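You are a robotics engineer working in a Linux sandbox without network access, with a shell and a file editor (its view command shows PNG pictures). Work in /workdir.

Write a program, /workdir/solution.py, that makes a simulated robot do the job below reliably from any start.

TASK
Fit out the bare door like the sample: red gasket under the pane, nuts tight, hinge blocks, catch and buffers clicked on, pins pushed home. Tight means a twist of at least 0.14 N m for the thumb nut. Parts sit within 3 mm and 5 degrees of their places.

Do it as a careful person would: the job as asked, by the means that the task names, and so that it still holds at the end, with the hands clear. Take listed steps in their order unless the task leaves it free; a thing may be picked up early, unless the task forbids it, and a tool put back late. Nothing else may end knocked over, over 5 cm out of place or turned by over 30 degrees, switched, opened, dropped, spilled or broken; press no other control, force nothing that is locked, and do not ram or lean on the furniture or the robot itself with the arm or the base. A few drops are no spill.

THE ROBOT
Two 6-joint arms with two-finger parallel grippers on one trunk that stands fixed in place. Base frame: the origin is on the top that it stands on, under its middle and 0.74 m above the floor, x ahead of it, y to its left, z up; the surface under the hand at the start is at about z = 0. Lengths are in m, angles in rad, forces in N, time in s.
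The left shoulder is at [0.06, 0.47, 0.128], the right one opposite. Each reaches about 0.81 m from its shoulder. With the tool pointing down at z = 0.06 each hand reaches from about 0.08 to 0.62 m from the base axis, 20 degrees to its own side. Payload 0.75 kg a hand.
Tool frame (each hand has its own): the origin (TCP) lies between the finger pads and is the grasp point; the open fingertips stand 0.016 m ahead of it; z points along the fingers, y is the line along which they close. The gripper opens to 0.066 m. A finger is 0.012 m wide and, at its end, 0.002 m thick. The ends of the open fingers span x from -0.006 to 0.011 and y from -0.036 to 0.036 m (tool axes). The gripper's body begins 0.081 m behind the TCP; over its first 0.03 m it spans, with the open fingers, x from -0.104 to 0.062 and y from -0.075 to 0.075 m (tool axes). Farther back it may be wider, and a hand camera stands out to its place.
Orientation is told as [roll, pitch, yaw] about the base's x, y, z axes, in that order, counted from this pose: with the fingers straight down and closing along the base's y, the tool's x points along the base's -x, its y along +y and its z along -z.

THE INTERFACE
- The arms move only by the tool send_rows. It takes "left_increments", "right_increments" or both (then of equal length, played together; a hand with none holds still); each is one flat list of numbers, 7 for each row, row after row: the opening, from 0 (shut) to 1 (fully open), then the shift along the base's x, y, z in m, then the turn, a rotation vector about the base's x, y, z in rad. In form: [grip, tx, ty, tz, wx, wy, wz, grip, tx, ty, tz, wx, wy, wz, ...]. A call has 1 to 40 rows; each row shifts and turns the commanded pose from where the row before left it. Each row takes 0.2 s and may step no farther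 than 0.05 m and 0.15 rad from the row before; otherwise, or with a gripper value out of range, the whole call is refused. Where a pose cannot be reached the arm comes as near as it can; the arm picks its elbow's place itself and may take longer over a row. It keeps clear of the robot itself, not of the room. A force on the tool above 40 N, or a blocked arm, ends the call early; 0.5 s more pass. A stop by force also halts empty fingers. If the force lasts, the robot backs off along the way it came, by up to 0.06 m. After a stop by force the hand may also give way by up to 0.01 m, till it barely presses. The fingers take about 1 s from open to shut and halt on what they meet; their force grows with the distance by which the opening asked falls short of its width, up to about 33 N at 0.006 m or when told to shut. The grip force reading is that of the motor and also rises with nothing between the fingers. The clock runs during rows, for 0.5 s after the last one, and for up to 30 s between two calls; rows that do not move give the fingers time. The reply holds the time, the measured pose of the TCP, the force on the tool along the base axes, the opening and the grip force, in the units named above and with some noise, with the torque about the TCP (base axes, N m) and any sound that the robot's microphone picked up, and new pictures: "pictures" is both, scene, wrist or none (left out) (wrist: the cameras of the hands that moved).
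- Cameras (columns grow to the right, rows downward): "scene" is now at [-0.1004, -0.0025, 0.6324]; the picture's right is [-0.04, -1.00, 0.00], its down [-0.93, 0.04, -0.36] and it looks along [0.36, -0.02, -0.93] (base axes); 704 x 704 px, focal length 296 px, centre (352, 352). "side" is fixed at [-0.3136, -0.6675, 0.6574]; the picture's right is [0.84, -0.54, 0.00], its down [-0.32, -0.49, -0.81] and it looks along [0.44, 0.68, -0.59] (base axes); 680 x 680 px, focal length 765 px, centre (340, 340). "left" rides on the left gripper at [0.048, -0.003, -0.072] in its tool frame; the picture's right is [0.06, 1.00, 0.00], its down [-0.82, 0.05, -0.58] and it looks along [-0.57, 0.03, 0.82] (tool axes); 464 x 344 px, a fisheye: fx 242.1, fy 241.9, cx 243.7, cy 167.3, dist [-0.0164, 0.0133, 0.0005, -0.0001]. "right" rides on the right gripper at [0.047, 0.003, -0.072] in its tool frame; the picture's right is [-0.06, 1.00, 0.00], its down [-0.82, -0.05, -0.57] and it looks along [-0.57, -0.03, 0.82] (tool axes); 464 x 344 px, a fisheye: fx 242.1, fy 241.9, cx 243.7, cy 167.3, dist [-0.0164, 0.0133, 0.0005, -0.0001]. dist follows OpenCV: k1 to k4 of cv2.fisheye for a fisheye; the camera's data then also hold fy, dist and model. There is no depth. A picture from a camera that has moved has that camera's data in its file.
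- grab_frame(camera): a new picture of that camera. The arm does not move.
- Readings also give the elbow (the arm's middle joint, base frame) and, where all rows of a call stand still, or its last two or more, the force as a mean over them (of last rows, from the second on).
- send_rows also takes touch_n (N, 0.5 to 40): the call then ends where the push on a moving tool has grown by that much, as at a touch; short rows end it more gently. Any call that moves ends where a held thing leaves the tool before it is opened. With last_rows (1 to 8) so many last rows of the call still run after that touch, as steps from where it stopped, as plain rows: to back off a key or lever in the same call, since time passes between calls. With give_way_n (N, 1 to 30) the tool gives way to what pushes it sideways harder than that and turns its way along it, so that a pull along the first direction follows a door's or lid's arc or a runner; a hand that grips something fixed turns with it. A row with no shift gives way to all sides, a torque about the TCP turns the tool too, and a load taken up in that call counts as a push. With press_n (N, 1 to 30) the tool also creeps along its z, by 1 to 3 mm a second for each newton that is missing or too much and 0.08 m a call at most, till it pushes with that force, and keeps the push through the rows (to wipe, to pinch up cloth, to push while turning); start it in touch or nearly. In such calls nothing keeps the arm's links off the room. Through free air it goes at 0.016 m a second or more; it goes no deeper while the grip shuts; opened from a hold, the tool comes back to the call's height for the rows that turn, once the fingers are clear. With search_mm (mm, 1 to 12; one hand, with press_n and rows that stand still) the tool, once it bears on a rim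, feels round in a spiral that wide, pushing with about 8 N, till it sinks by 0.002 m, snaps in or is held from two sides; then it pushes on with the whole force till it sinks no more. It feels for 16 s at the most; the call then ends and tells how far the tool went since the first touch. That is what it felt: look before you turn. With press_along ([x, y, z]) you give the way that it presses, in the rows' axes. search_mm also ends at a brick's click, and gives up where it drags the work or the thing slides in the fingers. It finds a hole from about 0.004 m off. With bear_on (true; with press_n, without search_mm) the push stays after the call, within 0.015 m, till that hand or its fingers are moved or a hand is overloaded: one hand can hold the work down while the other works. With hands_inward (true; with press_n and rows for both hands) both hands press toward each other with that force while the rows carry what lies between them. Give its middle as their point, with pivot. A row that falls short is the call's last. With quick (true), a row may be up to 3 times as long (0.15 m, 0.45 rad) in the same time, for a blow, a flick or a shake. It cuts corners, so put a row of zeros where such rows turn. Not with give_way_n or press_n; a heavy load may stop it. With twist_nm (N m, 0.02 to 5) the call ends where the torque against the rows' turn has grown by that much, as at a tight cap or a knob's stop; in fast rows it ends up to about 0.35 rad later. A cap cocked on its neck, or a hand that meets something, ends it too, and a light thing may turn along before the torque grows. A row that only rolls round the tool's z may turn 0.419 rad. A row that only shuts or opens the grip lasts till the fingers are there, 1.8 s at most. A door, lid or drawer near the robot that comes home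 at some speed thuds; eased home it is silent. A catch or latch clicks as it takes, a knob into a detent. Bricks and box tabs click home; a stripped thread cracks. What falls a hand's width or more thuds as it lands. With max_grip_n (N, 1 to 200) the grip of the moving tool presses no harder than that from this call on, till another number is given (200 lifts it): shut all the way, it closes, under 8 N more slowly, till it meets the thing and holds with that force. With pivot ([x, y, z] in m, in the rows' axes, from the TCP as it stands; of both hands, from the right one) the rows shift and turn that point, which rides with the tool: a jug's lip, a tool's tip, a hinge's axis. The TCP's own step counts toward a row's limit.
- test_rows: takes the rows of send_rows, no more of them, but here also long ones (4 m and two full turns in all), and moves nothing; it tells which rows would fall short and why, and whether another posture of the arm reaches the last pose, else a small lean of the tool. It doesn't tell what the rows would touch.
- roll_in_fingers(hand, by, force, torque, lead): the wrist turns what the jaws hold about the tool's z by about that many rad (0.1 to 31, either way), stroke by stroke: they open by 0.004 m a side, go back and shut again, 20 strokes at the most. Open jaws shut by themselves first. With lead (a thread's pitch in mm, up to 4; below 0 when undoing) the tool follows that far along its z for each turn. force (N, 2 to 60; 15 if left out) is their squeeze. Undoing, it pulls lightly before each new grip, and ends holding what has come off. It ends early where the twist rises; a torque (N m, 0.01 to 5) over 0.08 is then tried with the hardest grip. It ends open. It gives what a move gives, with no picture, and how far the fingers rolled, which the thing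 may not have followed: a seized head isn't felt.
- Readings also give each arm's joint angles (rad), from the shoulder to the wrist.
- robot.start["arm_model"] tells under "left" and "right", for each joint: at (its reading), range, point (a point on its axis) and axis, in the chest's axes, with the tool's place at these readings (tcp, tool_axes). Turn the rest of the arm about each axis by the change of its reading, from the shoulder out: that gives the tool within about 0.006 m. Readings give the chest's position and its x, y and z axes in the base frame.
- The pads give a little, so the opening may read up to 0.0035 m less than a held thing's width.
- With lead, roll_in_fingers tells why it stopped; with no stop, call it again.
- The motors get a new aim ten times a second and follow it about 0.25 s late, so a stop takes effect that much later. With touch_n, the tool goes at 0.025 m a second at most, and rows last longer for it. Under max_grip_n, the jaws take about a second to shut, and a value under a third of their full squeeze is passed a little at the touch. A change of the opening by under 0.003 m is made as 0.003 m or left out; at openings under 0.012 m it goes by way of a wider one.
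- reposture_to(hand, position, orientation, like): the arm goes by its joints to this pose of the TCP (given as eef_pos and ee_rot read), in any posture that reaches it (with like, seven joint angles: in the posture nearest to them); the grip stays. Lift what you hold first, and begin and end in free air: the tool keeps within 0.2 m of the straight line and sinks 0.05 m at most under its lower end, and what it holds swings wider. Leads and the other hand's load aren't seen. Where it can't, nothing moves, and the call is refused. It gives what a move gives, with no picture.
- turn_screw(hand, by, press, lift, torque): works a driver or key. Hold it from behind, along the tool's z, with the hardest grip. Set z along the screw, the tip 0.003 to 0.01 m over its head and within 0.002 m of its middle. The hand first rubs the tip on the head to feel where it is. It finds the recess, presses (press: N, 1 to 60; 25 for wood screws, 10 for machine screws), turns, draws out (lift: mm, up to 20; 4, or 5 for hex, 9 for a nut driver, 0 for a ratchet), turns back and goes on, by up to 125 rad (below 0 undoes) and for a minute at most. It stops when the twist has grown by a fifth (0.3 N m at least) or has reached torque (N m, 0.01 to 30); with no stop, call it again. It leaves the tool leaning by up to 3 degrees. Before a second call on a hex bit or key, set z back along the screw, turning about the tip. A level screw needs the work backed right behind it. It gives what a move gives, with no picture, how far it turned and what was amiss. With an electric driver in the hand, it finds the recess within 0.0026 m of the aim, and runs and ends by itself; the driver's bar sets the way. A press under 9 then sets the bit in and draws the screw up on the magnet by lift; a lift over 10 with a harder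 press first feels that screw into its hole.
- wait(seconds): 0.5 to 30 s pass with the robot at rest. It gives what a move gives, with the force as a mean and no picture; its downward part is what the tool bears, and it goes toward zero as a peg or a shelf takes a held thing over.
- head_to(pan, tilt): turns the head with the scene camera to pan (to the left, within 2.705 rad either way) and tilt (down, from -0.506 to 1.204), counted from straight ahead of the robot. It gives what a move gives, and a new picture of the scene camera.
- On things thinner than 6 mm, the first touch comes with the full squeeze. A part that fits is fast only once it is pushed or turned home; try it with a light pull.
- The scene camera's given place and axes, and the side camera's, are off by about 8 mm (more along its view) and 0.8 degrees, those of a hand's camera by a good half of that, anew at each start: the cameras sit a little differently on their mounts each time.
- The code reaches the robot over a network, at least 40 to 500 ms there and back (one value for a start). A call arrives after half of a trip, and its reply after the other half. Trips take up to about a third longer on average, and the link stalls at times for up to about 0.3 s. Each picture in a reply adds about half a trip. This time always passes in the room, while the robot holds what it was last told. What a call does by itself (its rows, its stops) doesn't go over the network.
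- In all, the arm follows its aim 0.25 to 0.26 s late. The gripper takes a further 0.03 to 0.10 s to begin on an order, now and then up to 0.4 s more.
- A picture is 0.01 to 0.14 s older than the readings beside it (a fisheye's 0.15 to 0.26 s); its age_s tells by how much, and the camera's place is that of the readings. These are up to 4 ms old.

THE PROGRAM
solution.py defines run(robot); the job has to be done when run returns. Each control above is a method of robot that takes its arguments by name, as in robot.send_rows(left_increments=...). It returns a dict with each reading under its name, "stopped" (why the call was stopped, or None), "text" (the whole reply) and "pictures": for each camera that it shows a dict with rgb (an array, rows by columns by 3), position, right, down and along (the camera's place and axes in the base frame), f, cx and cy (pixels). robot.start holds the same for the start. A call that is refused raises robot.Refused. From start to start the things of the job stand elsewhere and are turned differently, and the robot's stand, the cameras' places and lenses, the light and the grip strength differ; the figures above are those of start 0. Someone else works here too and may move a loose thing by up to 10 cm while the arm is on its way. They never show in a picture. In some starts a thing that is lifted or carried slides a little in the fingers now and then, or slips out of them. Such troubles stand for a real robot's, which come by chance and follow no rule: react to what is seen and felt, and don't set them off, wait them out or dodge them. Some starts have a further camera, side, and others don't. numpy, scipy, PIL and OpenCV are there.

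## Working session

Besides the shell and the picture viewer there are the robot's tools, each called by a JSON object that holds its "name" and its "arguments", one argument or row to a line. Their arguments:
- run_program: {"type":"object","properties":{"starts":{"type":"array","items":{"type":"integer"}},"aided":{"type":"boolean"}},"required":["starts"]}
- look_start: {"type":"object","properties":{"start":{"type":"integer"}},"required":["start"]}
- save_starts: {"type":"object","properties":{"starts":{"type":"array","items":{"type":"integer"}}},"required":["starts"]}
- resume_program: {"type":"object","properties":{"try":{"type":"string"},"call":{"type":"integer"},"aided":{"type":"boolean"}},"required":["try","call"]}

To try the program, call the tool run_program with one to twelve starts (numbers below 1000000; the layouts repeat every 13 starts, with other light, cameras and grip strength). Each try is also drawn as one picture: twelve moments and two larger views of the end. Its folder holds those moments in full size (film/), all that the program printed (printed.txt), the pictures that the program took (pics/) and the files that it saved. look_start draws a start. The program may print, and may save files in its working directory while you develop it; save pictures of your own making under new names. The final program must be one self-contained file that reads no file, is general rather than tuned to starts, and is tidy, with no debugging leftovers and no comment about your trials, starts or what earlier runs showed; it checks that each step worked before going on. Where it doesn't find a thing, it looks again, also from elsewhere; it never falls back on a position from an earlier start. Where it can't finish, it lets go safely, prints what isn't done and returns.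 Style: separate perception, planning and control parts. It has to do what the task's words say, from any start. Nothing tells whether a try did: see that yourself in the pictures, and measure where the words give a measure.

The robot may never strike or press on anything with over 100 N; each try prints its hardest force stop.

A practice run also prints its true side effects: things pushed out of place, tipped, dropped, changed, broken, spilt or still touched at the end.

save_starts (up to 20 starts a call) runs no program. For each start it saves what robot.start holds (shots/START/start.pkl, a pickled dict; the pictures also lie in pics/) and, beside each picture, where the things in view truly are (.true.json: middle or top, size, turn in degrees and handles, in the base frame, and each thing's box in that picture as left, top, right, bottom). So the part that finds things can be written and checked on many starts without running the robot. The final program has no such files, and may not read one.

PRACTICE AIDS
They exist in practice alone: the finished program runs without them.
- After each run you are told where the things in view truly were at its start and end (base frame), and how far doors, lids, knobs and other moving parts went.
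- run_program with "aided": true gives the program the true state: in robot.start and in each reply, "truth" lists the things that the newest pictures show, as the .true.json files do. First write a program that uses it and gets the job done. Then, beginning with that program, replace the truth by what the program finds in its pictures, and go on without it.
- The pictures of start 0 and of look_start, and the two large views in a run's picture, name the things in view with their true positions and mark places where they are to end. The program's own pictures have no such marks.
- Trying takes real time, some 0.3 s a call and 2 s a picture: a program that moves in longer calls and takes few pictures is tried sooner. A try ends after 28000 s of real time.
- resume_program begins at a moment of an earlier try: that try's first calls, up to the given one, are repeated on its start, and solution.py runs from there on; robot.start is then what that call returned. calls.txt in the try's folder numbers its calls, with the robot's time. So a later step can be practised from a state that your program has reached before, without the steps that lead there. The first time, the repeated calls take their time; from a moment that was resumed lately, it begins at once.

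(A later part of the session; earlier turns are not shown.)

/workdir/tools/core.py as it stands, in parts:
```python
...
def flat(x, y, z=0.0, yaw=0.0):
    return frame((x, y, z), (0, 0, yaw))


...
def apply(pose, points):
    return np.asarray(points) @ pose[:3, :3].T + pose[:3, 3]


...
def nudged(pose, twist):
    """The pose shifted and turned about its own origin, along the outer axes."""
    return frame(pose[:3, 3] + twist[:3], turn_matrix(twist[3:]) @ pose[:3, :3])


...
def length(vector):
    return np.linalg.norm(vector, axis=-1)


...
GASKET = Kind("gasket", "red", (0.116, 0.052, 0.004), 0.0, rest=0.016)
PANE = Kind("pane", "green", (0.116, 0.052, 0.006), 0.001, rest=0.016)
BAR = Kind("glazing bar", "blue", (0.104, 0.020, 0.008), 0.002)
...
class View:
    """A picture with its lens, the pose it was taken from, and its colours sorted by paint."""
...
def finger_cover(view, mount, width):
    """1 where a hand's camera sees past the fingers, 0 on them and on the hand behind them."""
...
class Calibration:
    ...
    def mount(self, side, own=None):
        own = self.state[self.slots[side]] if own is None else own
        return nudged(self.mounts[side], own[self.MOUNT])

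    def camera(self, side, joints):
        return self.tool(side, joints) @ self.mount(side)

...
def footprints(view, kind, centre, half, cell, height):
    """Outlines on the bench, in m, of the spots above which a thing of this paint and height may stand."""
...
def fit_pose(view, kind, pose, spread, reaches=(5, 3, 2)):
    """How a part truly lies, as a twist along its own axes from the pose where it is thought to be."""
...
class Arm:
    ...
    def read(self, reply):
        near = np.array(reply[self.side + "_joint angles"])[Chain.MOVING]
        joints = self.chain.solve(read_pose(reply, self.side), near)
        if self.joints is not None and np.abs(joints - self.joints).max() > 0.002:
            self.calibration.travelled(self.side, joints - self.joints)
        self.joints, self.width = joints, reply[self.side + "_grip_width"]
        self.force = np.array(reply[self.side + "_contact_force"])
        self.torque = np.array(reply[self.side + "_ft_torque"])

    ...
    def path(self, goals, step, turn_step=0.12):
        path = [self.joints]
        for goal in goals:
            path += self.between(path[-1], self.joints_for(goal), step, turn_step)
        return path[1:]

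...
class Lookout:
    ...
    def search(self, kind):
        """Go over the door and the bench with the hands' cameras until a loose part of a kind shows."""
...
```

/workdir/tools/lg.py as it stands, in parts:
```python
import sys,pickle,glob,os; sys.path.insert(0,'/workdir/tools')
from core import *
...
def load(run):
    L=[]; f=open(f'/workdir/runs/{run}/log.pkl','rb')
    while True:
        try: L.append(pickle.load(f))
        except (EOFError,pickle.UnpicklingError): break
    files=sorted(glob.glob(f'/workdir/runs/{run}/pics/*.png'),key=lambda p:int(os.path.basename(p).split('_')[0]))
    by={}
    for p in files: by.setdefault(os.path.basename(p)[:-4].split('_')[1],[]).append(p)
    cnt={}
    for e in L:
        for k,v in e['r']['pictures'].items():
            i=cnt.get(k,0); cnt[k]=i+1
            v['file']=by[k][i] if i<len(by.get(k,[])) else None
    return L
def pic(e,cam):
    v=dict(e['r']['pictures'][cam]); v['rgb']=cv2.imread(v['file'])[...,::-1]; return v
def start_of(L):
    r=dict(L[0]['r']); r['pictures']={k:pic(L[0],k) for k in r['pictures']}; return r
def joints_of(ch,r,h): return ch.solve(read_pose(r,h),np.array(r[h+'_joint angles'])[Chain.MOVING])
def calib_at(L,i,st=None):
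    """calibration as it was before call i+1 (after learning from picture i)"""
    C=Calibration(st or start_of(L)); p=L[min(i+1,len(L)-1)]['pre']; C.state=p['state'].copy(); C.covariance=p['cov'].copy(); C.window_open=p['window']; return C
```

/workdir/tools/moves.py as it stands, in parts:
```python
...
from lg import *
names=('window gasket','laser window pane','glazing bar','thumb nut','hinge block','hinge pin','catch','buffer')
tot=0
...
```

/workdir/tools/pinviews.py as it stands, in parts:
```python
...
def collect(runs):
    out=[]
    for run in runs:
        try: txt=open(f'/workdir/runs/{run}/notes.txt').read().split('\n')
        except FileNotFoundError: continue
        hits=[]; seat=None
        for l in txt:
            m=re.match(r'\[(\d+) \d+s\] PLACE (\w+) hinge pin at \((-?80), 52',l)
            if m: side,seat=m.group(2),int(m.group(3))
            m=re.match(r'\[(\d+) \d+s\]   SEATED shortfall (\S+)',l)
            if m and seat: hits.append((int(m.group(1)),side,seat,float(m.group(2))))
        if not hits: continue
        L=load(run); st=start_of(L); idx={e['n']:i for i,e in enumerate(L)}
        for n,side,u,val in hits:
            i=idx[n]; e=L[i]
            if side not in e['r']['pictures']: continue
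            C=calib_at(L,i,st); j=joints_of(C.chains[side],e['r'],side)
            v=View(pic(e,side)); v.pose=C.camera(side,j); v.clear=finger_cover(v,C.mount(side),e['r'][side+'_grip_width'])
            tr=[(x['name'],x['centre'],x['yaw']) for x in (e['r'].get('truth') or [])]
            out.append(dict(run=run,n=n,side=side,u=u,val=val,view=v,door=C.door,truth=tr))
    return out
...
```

View /workdir/view/a.png

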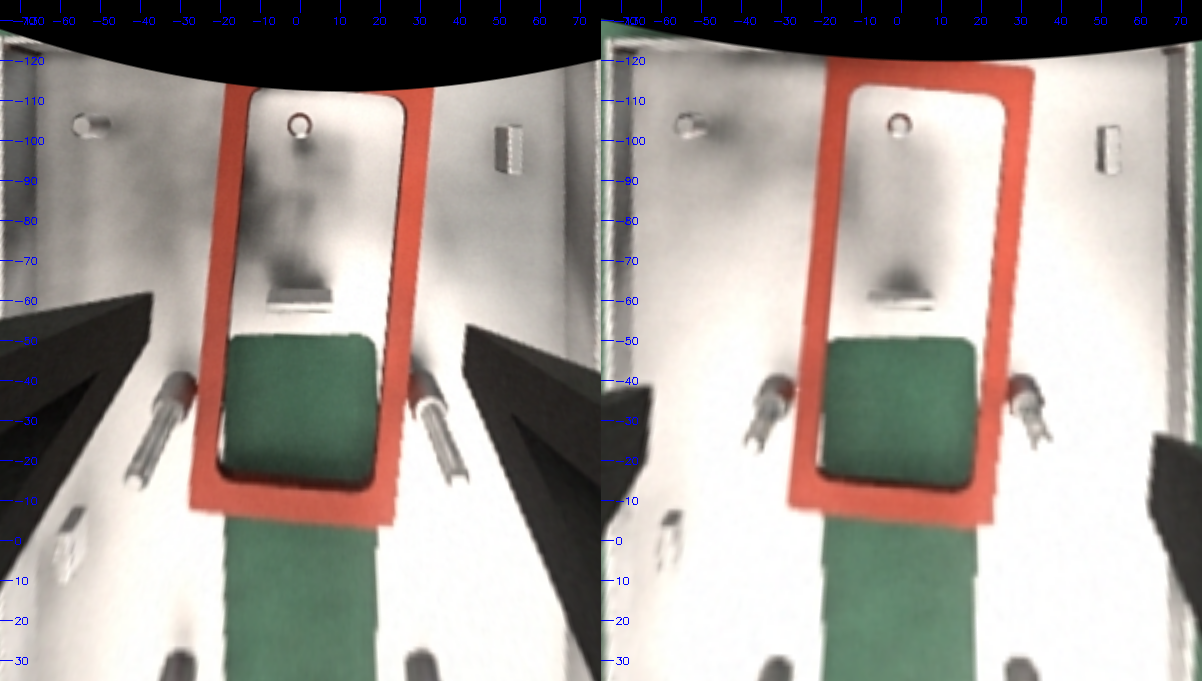

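```bash
cd /workdir; cat > /tmp/g2.py <<'EOF'
import sys,re; sys.path.insert(0,'/workdir/tools')
from lg import *
K={'gasket':GASKET,'pane':PANE,'glazing bar':BAR}
TN={'gasket':'window gasket','pane':'laser window pane','glazing bar':'glazing bar'}
def rough(view,kind,near):
    out=[]
    for outline in footprints(view,kind,near[:2],np.array((0.12,0.12))+kind.size[0]/2,0.001,0.012):
        middle,sides,angle=cv2.minAreaRect((1e3*outline).astype(np.float32))
        sc=np.sort(sides)[::-1]/1e3/np.array(kind.size[:2])
        if 0.7<sc[0]<1.3 and 0.5<sc[1]<1.5:
            out.append((flat(*np.array(middle)/1e3,0.012,np.radians(angle)+np.pi/2*(sides[1]>sides[0])),sc))
    return sorted(out,key=lambda p:length(p[0][:2,3]-near[:2]))
for run in sys.argv[1:]:
    run=run.replace('_','_start'); L=load(run); st=start_of(L); idx={e['n']:k for k,e in enumerate(L)}
    seen=set()
    for line in open(f'/workdir/runs/{run}/notes.txt'):
        m=re.match(r'\[(\d+) \d+s\]\s+locate (gasket|pane|glazing bar) (\w+) (.*)',line)
        if not m or int(m[1]) in seen: continue
        n=int(m[1]); seen.add(n); i=idx[n]; e=L[i]; kind=K[m[2]]
        if not e['r']['pictures']: continue
        side=list(e['r']['pictures'])[0]
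        C=calib_at(L,i-1,st); j=joints_of(C.chains[side],e['r'],side)
        v=View(pic(e,side)); v.pose=C.camera(side,j); v.clear=finger_cover(v,C.mount(side),e['r'][side+'_grip_width'])
        tool=C.tool(side,j)
        T=sorted([x for x in e['r']['truth'] if x['name']==TN[m[2]]],key=lambda x:length(np.array(x['centre'][:2])-tool[:2,3]))
        if not T: continue
        T=T[0]; c=np.array(T['centre'])
        R=rough(v,kind,c)
        s='%s %3d %-7s %-5s h%3.0f true z %4.1f tilt %2d | 3dof %s |'%(run,n,m[2][:7],m[3],tool[2,3]*1e3,c[2]*1e3-kind.size[2]*500,T['tilt'],(re.search(r'share (\S+)',m[4]) or [0,'NONE'])[1])
        p0=R[0][0] if R and length(R[0][0][:2,3]-c[:2])<0.025 else None
        if p0 is None: s+=' no blob;'; p0=flat(*c[:2],c[2]-kind.size[2]/2,np.radians(T['yaw']))
        else: s+=' sc %.2f %.2f'%tuple(R[0][1])
        f=fit_pose(v,kind,p0,[0.006,0.006,0.012,0.15,0.15,0.1],(14,7,4,2))
        if f:
            p=p0@nudged(np.eye(4),f.values)
            s+=' 6dof %.2f z %.1f tilt %.1f dxy %s sd %s'%(f.share,p[2,3]*1e3,np.degrees(np.arccos(p[2,2])),(apply(p,(0,0,kind.size[2]/2))-c)[:2]*1e3,np.sqrt(np.diag(f.covariance))[2:5]*1e3)
        else: s+=' 6dof NONE'
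        print(s)
EOF
./py /tmp/g2.py 018_53 018_47 017_46 018_26 017_41 | cut -c1-190
```

```text
018_start53  44 gasket  wood  h114 true z 16.0 tilt  0 | 3dof 1.01 | sc 1.03 1.06 6dof 1.00 z 15.0 tilt 0.5 dxy [-1.5  0.6] sd [ 1.1  9.7  5.8]
018_start53  46 gasket  wood  h 56 true z 16.0 tilt  0 | 3dof 1.00 | sc 1.04 1.08 6dof 1.00 z 16.5 tilt 0.6 dxy [-1.7 -0.5] sd [ 1.3  5.6  5.4]
018_start53  56 gasket  mat   h110 true z 11.0 tilt 11 | 3dof 0.44 | sc 0.80 1.05 6dof 1.00 z 11.4 tilt 10.1 dxy [-1.0  1.2] sd [  2.8   9.4  10.7]
018_start53  58 gasket  mat   h160 true z 11.0 tilt 11 | 3dof 1.01 | sc 0.88 1.04 6dof 1.00 z 11.8 tilt 9.8 dxy [-0.3  1.5] sd [  4.3  13.0  14.1]
018_start53  60 gasket  mat   h 39 true z 11.0 tilt 11 | 3dof 0.62 | sc 0.90 1.10 6dof 1.00 z 11.5 tilt 9.9 dxy [-1.1  0.9] sd [ 1.1  4.9  5.4]
018_start53  66 gasket  mat   h108 true z 10.0 tilt  9 | 3dof 0.45 | sc 0.80 1.04 6dof 1.00 z 9.9 tilt 9.0 dxy [-0.7  0.7] sd [  2.7   9.7  10.1]
018_start53  68 gasket  mat   h159 true z 10.0 tilt  9 | 3dof 0.97 | sc 0.90 1.04 6dof 1.00 z 10.3 tilt 8.7 dxy [-0.1  1.0] sd [  4.3  13.5  13.9]
018_start53  70 gasket  mat   h 45 true z 10.0 tilt  9 | 3dof 0.68 | sc 0.90 1.04 6dof 1.00 z 9.4 tilt 9.0 dxy [-0.6  0.6] sd [ 1.2  5.1  5.7]
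018_start53  76 gasket  mat   h106 true z 10.0 tilt 10 | 3dof 0.46 | sc 0.81 1.03 6dof 1.00 z 9.1 tilt 9.0 dxy [-0.7  1.4] sd [ 2.7  9.7  9.9]
018_start53  78 gasket  mat   h162 true z 10.0 tilt 10 | 3dof 0.99 | sc 0.89 1.03 6dof 1.00 z 9.5 tilt 8.9 dxy [-0.3  1.0] sd [  4.4  13.9  14.1]
018_start53  80 gasket  mat   h 42 true z 10.0 tilt 10 | 3dof 0.54 | sc 0.89 1.04 6dof 1.00 z 9.1 tilt 9.0 dxy [-0.5  0.6] sd [ 1.1  5.0  5.4]
018_start53  86 gasket  mat   h107 true z 10.0 tilt 10 | 3dof 0.54 | sc 0.81 1.02 6dof 1.00 z 8.7 tilt 9.3 dxy [ 0.1  0.3] sd [  2.7  10.0   9.8]
018_start53  88 gasket  mat   h 41 true z 10.0 tilt 10 | 3dof 0.40 | sc 0.75 1.01 6dof 1.00 z 8.1 tilt 9.2 dxy [ 0.4  0.1] sd [ 1.1  5.1  5.6]
018_start53  90 gasket  mat   h112 true z 10.0 tilt 10 | 3dof 0.54 | sc 0.83 1.02 6dof 1.00 z 7.7 tilt 9.0 dxy [ 0.6  0.2] sd [  2.8  10.0  10.3]
018_start53  92 gasket  mat   h 37 true z 10.0 tilt 10 | 3dof 0.40 | sc 0.72 0.99 6dof 1.00 z 7.1 tilt 9.0 dxy [ 0.4 -0.1] sd [ 1.0  5.0  5.4]
018_start53  94 gasket  mat   h113 true z 10.0 tilt 10 | 3dof 0.62 | sc 0.80 1.01 6dof 1.00 z 7.0 tilt 9.2 dxy [ 0.5 -0.0] sd [  2.8  10.1  10.6]
018_start53  96 gasket  mat   h 40 true z 10.0 tilt 10 | 3dof 0.40 | sc 0.74 0.99 6dof 1.00 z 6.8 tilt 9.0 dxy [ 0.5 -0.2] sd [ 1.0  5.1  5.6]
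018_start53  98 gasket  mat   h111 true z 10.0 tilt 10 | 3dof 0.62 | sc 0.81 1.00 6dof 1.00 z 6.8 tilt 8.9 dxy [ 0.5 -0.4] sd [  2.7   9.9  10.1]
018_start53 100 gasket  mat   h 37 true z 10.0 tilt 10 | 3dof 0.40 | sc 0.74 0.98 6dof 1.00 z 6.0 tilt 8.8 dxy [ 0.5  0.1] sd [ 1.0  4.9  5.3]
018_start53 105 gasket  wood  h109 true z 10.0 tilt 10 | 3dof 0.72 | sc 0.93 1.01 6dof 1.00 z 8.0 tilt 9.0 dxy [ 0.2  0.7] sd [ 2.7  8.8  8.9]
018_start53 107 gasket  wood  h 58 true z 10.0 tilt 10 | 3dof 0.47 | sc 0.91 1.01 6dof 1.00 z 7.6 tilt 8.8 dxy [ 0.3  0.1] sd [ 1.4  5.7  6.0]
018_start53 109 gasket  wood  h114 true z 10.0 tilt 10 | 3dof 0.77 | sc 0.96 1.03 6dof 0.99 z 7.5 tilt 9.1 dxy [-0.1 -0.6] sd [ 1.1  8.8  5.3]
018_start53 111 gasket  wood  h 53 true z 10.0 tilt 10 | 3dof 0.48 | sc 0.95 1.02 6dof 1.00 z 8.4 tilt 8.8 dxy [ 0.3  0.0] sd [ 1.3  5.5  5.7]
018_start53 113 gasket  wood  h114 true z 10.0 tilt 10 | 3dof 0.79 | sc 0.97 1.03 6dof 0.99 z 7.8 tilt 9.1 dxy [-0.3 -0.9] sd [ 1.1  8.8  5.3]
018_start53 115 gasket  wood  h 55 true z 10.0 tilt 10 | 3dof 0.48 | sc 0.92 1.03 6dof 1.00 z 8.4 tilt 8.6 dxy [ 0.5  0.1] sd [ 1.3  5.6  5.8]
018_start53 117 gasket  mat   h110 true z 10.0 tilt 10 | 3dof 0.84 | sc 0.97 1.02 6dof 0.99 z 8.3 tilt 8.7 dxy [-0.2 -1.2] sd [ 1.1  8.6  5.2]
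018_start53 119 gasket  mat   h 41 true z 10.0 tilt 10 | 3dof 0.54 | sc 0.94 1.03 6dof 1.00 z 9.1 tilt 8.6 dxy [ 0.4  0.3] sd [ 1.0  4.9  5.1]
018_start53 124 gasket  wood  h109 true z 10.0 tilt 10 | 3dof 0.76 | sc 0.96 1.02 6dof 0.99 z 6.5 tilt 8.9 dxy [-1.1 -0.5] sd [ 1.2  8.6  5.4]
018_start53 126 gasket  wood  h 58 true z 10.0 tilt 10 | 3dof 0.48 | sc 0.93 1.01 6dof 1.00 z 8.1 tilt 8.5 dxy [-0.3  0.8] sd [ 1.4  5.8  5.9]
018_start53 128 gasket  wood  h113 true z 10.0 tilt 10 | 3dof 0.81 | sc 0.97 1.04 6dof 1.00 z 8.1 tilt 8.7 dxy [-1.4 -0.5] sd [ 1.1  8.8  5.2]
018_start53 130 gasket  wood  h 52 true z 10.0 tilt 10 | 3dof 0.47 | sc 0.90 1.02 6dof 1.00 z 8.7 tilt 8.3 dxy [-0.5  0.9] sd [ 1.2  5.5  5.6]
018_start53 132 gasket  wood  h112 true z 10.0 tilt 10 | 3dof 0.79 | sc 0.98 1.04 6dof 0.99 z 8.4 tilt 8.6 dxy [-1.1 -0.5] sd [ 1.1  8.8  5.2]
018_start53 134 gasket  wood  h 56 true z 10.0 tilt 10 | 3dof 0.50 | sc 0.92 1.02 6dof 1.00 z 9.1 tilt 8.4 dxy [-0.5  0.7] sd [ 1.3  5.6  5.7]
018_start53 136 gasket  wood  h111 true z 10.0 tilt 10 | 3dof 0.86 | sc 0.98 1.03 6dof 1.00 z 8.9 tilt 8.5 dxy [-1.1 -0.7] sd [ 1.1  8.7  5.0]
018_start53 138 gasket  wood  h 56 true z 10.0 tilt 10 | 3dof 0.53 | sc 0.97 1.03 6dof 1.00 z 8.6 tilt 8.4 dxy [-0.5  0.0] sd [ 0.6  5.6  3.0]
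018_start53 155 gasket  steel h107 true z  7.0 tilt  4 | 3dof 0.99 | sc 0.99 1.03 6dof 1.01 z 5.8 tilt 4.6 dxy [-0.5  3.4] sd [ 1.0  9.3  5.7]
018_start53 157 gasket  steel h 48 true z  7.0 tilt  4 | 3dof 0.97 | sc 0.94 1.00 6dof 0.97 z 5.1 tilt 4.5 dxy [ 1.0  2.4] sd [ 1.0  5.3  5.2]
018_start53 164 gasket  steel h110 true z  7.0 tilt  4 | 3dof 0.99 | sc 1.00 1.03 6dof 1.00 z 5.3 tilt 4.9 dxy [-0.1  3.8] sd [ 1.0  9.7  5.8]
018_start53 166 gasket  steel h 45 true z  7.0 tilt  4 | 3dof 0.96 | sc 0.96 0.99 6dof 0.96 z 5.1 tilt 4.6 dxy [ 1.0  2.5] sd [ 1.0  5.3  4.9]
018_start47  43 gasket  wood  h113 true z 16.0 tilt  0 | 3dof 1.00 | sc 1.03 1.06 6dof 1.00 z 14.8 tilt 0.3 dxy [-2.1 -3.1] sd [ 1.1  9.5  5.9]
018_start47  45 gasket  wood  h 57 true z 16.0 tilt  0 | 3dof 1.00 | sc 1.04 1.08 6dof 1.00 z 16.2 tilt 0.6 dxy [-2.1 -4.0] sd [ 1.4  6.0  5.6]
018_start47  60 pane    wood  h116 true z 16.0 tilt  0 | 3dof 0.92 | sc 1.03 1.04 6dof 0.90 z 15.4 tilt 1.0 dxy [-2.1 -3.8] sd [  1.2  15.8   6.2]
018_start47  62 pane    wood  h 55 true z 16.0 tilt  0 | 3dof 0.85 | sc 1.05 1.05 6dof 0.84 z 16.0 tilt 1.1 dxy [-1.9 -4.7] sd [  0.6  12.4   3.2]
018_start47  72 pane    mat   h109 true z 13.0 tilt  6 | 3dof 0.97 | sc 0.90 1.04 6dof 0.97 z 10.4 tilt 5.1 dxy [-3.5 -4.6] sd [  2.7  14.5   8.9]
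018_start47  74 pane    mat   h 40 true z 13.0 tilt  6 | 3dof 0.38 | sc 1.01 1.06 6dof 0.90 z 12.2 tilt 5.4 dxy [-3.2 -5.7] sd [  1.0  10.0   4.7]
018_start47  76 pane    mat   h113 true z 13.0 tilt  6 | 3dof 0.70 | sc 1.03 1.03 6dof 0.93 z 13.4 tilt 5.4 dxy [-2.9 -3.8] sd [  1.2  11.6   6.4]
018_start47  78 pane    mat   h 40 true z 13.0 tilt  6 | 3dof 0.33 | sc 1.03 1.06 6dof 0.90 z 12.1 tilt 5.3 dxy [-3.7 -5.7] sd [ 1.0  8.8  4.6]
018_start47  80 pane    mat   h111 true z 13.0 tilt  6 | 3dof 0.78 | sc 1.02 1.02 6dof 0.93 z 11.9 tilt 5.2 dxy [-3.4 -4.5] sd [  1.1  11.8   6.3]
018_start47  82 pane    mat   h 41 true z 13.0 tilt  6 | 3dof 0.35 | sc 1.05 1.04 6dof 0.89 z 12.0 tilt 6.0 dxy [-3.2 -5.7] sd [  0.5  11.4   3.0]
018_start47  84 pane    wood  h110 true z 13.0 tilt  6 | 3dof 0.86 | sc 1.02 1.01 6dof 0.92 z 11.4 tilt 5.1 dxy [-3.7 -5.2] sd [  1.1  10.7   6.1]
018_start47  86 pane    wood  h 59 true z 13.0 tilt  6 | 3dof 0.73 | sc 1.04 1.03 6dof 0.91 z 11.6 tilt 5.5 dxy [-3.3 -6.2] sd [ 0.6  6.9  3.7]
018_start47 107 glazing mat   h115 true z  0.0 tilt  0 | 3dof 1.00 | sc 0.95 1.03 6dof 1.00 z -3.3 tilt 3.5 dxy [-3.2 -3.4] sd [  1.2  32.1  13.4]
018_start47 109 glazing mat   h 40 true z  0.0 tilt  0 | 3dof 0.98 | sc 0.90 0.95 6dof 0.98 z -2.1 tilt 2.3 dxy [-3.6 -4.3] sd [  0.5  15.1   4.8]
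018_start47 126 glazing mat   h118 true z  0.0 tilt  0 | 3dof 1.00 | sc 0.95 1.03 6dof 1.00 z -2.1 tilt 3.7 dxy [-1.3 -3.7] sd [  1.3  31.5  13.5]
018_start47 128 glazing mat   h 41 true z  0.0 tilt  0 | 3dof 0.85 | sc 0.89 0.95 6dof 0.85 z -3.0 tilt 3.0 dxy [-1.3 -4.7] sd [  0.8  77.8   6.5]
017_start46  68 gasket  wood  h163 true z 16.0 tilt  0 | 3dof 0.99 | sc 1.05 1.05 6dof 1.00 z 13.9 tilt 0.2 dxy [-8.0  0.2] sd [   7.2   13.1  118.7]
017_start46  70 gasket  wood  h108 true z 16.0 tilt  0 | 3dof 1.00 | sc 1.06 1.10 6dof 0.99 z 15.8 tilt 0.1 dxy [-6.0  0.3] sd [ 1.1  9.4  5.6]
017_start46  72 gasket  wood  h 57 true z 16.0 tilt  0 | 3dof 1.00 | sc 1.04 1.09 6dof 0.99 z 16.3 tilt 4.2 dxy [-5.5 -1.8] sd [ 1.3  6.6  5.5]
017_start46  86 gasket  mat   h110 true z 16.0 tilt 10 | 3dof NONE | no blob; 6dof NONE
017_start46  92 gasket  wood  h112 true z 16.0 tilt 10 | 3dof 0.76 | sc 1.09 1.11 6dof 0.99 z 16.2 tilt 10.0 dxy [-5.3  0.5] sd [  1.1  12.3   6.5]
017_start46  94 gasket  wood  h 57 true z 16.0 tilt 10 | 3dof 0.64 | sc 1.06 1.12 6dof 1.00 z 13.7 tilt 9.0 dxy [-5.6  0.4] sd [ 1.3  6.9  4.7]
017_start46 112 pane    wood  h116 true z 16.0 tilt  0 | 3dof 0.84 | sc 1.01 1.02 6dof 0.69 z 4.9 tilt 5.9 dxy [-5.3 -6.5] sd [ 1.5  9.4  7.3]
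017_start46 114 pane    wood  h 57 true z 16.0 tilt  0 | 3dof 0.75 | sc 1.03 1.04 6dof 0.62 z 10.5 tilt 3.0 dxy [-5.4 -5.3] sd [ 0.9  7.4  5.5]
017_start46 130 glazing mat   h114 true z  0.0 tilt  0 | 3dof 0.91 | sc 0.92 1.01 6dof 0.91 z -1.8 tilt 4.5 dxy [-4.0 -0.8] sd [  1.3  29.8  14.9]
017_start46 132 glazing mat   h 41 true z  0.0 tilt  0 | 3dof 0.79 | no blob; 6dof 0.76 z -2.3 tilt 6.2 dxy [-4.7 -3.0] sd [  3.0  53.4  12.0]
017_start46 149 glazing mat   h116 true z  0.0 tilt  0 | 3dof 1.00 | sc 0.95 0.99 6dof 1.00 z -1.9 tilt 2.0 dxy [-4.2 -1.1] sd [  1.3  35.0  13.3]
017_start46 151 glazing mat   h 39 true z  0.0 tilt  0 | 3dof 0.99 | sc 0.90 0.92 6dof 0.99 z -1.4 tilt 3.1 dxy [-4.3 -1.0] sd [  0.5  16.0   4.9]
018_start26  43 gasket  wood  h111 true z 16.0 tilt  0 | 3dof 0.99 | sc 1.05 1.08 6dof 0.99 z 16.5 tilt 0.5 dxy [ 0.2 -0.5] sd [  1.3  10.2   6.1]
018_start26  45 gasket  wood  h 57 true z 16.0 tilt  0 | 3dof 1.00 | sc 1.03 1.08 6dof 1.00 z 16.3 tilt 0.2 dxy [-0.1 -0.6] sd [ 1.4  6.3  5.5]
018_start26  60 pane    wood  h114 true z 16.0 tilt  0 | 3dof 0.84 | sc 1.03 1.04 6dof 0.84 z 16.7 tilt 0.6 dxy [-0.6 -2.0] sd [  1.2  10.0   7.9]
018_start26  62 pane    wood  h 59 true z 16.0 tilt  0 | 3dof 0.88 | sc 1.00 1.05 6dof 0.89 z 15.9 tilt 0.3 dxy [-0.3 -0.8] sd [ 1.4  6.0  6.2]
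018_start26  78 glazing mat   h117 true z  0.0 tilt  0 | 3dof 1.00 | sc 0.94 0.99 6dof 1.00 z -1.0 tilt 2.3 dxy [-0.1 -0.7] sd [  1.3  31.4  13.4]
018_start26  80 glazing mat   h 40 true z  0.0 tilt  0 | 3dof 1.00 | sc 0.89 0.93 6dof 1.00 z -0.2 tilt 0.7 dxy [ 0.4 -0.8] sd [  2.8  15.2  11.1]
018_start26  99 glazing mat   h120 true z  0.0 tilt  0 | 3dof 1.00 | sc 0.94 0.99 6dof 1.00 z -3.4 tilt 2.7 dxy [-0.0  0.5] sd [  1.3  34.6  14.4]
018_start26 101 glazing mat   h 40 true z  1.0 tilt  4 | 3dof NONE | no blob; 6dof NONE
018_start26 103 glazing mat   h111 true z  0.0 tilt  0 | 3dof 1.00 | sc 0.94 0.95 6dof 1.01 z 2.0 tilt 3.5 dxy [ 0.8  0.5] sd [  0.9  38.7  13.8]
018_start26 105 glazing mat   h 40 true z  0.0 tilt  0 | 3dof 0.96 | sc 0.89 0.93 6dof 0.95 z -3.0 tilt 0.9 dxy [ 0.8  0.1] sd [  0.6  23.2   5.5]
017_start41  45 gasket  wood  h109 true z 16.0 tilt  0 | 3dof 1.00 | sc 1.00 1.09 6dof 1.00 z 16.6 tilt 0.7 dxy [10.9 -3.9] sd [ 2.6  9.5  8.4]
017_start41  47 gasket  wood  h 58 true z 16.0 tilt  0 | 3dof 1.00 | sc 1.01 1.08 6dof 1.00 z 16.8 tilt 0.3 dxy [10.3 -4.0] sd [ 1.3  5.8  5.5]
017_start41  66 gasket  steel h156 true z  2.0 tilt  0 | 3dof 0.98 | sc 0.97 1.02 6dof 0.99 z 0.2 tilt 0.2 dxy [ 7.4 -3.1] sd [  2.3  32.3  11.0]
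017_start41  69 gasket  steel h106 true z  2.0 tilt  0 | 3dof 0.96 | sc 0.95 1.00 6dof 0.96 z 1.9 tilt 0.6 dxy [ 6.9 -2.9] sd [  2.9  11.0   8.8]
017_start41  71 gasket  steel h 45 true z  2.0 tilt  0 | 3dof 0.95 | sc 0.91 1.00 6dof 0.95 z 2.0 tilt 0.1 dxy [ 7.1 -3.1] sd [ 1.3  6.8  5.7]
017_start41  96 gasket  steel h110 true z  7.0 tilt  5 | 3dof 1.00 | sc 0.99 1.03 6dof 1.02 z 6.5 tilt 4.6 dxy [ 7.9 -3.8] sd [  1.2  10.3   6.5]
017_start41  98 gasket  steel h 47 true z  7.0 tilt  5 | 3dof 0.97 | sc 0.94 1.00 6dof 0.97 z 5.6 tilt 4.3 dxy [ 7.4 -2.3] sd [ 1.2  5.8  5.7]
017_start41 113 pane    wood  h115 true z 16.0 tilt  0 | 3dof 0.95 | sc 0.96 1.03 6dof 0.95 z 13.8 tilt 0.9 dxy [10.3 -3.1] sd [ 2.7  9.8  9.0]
017_start41 115 pane    wood  h 56 true z 16.0 tilt  0 | 3dof 0.90 | sc 1.02 1.05 6dof 0.90 z 15.1 tilt 0.5 dxy [10.0 -3.8] sd [ 1.3  6.4  5.3]
017_start41 130 glazing mat   h116 true z  0.0 tilt  0 | 3dof 0.99 | sc 0.95 1.03 6dof 0.99 z -1.2 tilt 2.4 dxy [ 8.9 -1.7] sd [  1.1  30.2  12.4]
017_start41 132 glazing mat   h 40 true z  0.0 tilt  0 | 3dof 0.99 | sc 0.91 0.95 6dof 1.00 z 0.2 tilt 0.8 dxy [ 8.6 -2.1] sd [  0.5  14.6   4.3]
017_start41 149 glazing mat   h118 true z  0.0 tilt  0 | 3dof 1.00 | sc 0.94 1.00 6dof 1.00 z 3.0 tilt 2.5 dxy [10.6 -0.3] sd [  5.9  34.5  17.1]
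017_start41 151 glazing mat   h 39 true z  0.0 tilt  0 | 3dof 0.89 | sc 0.88 0.96 6dof 0.89 z -1.8 tilt 3.9 dxy [10.1 -3.5] sd [  0.5  24.5   5.2]
```

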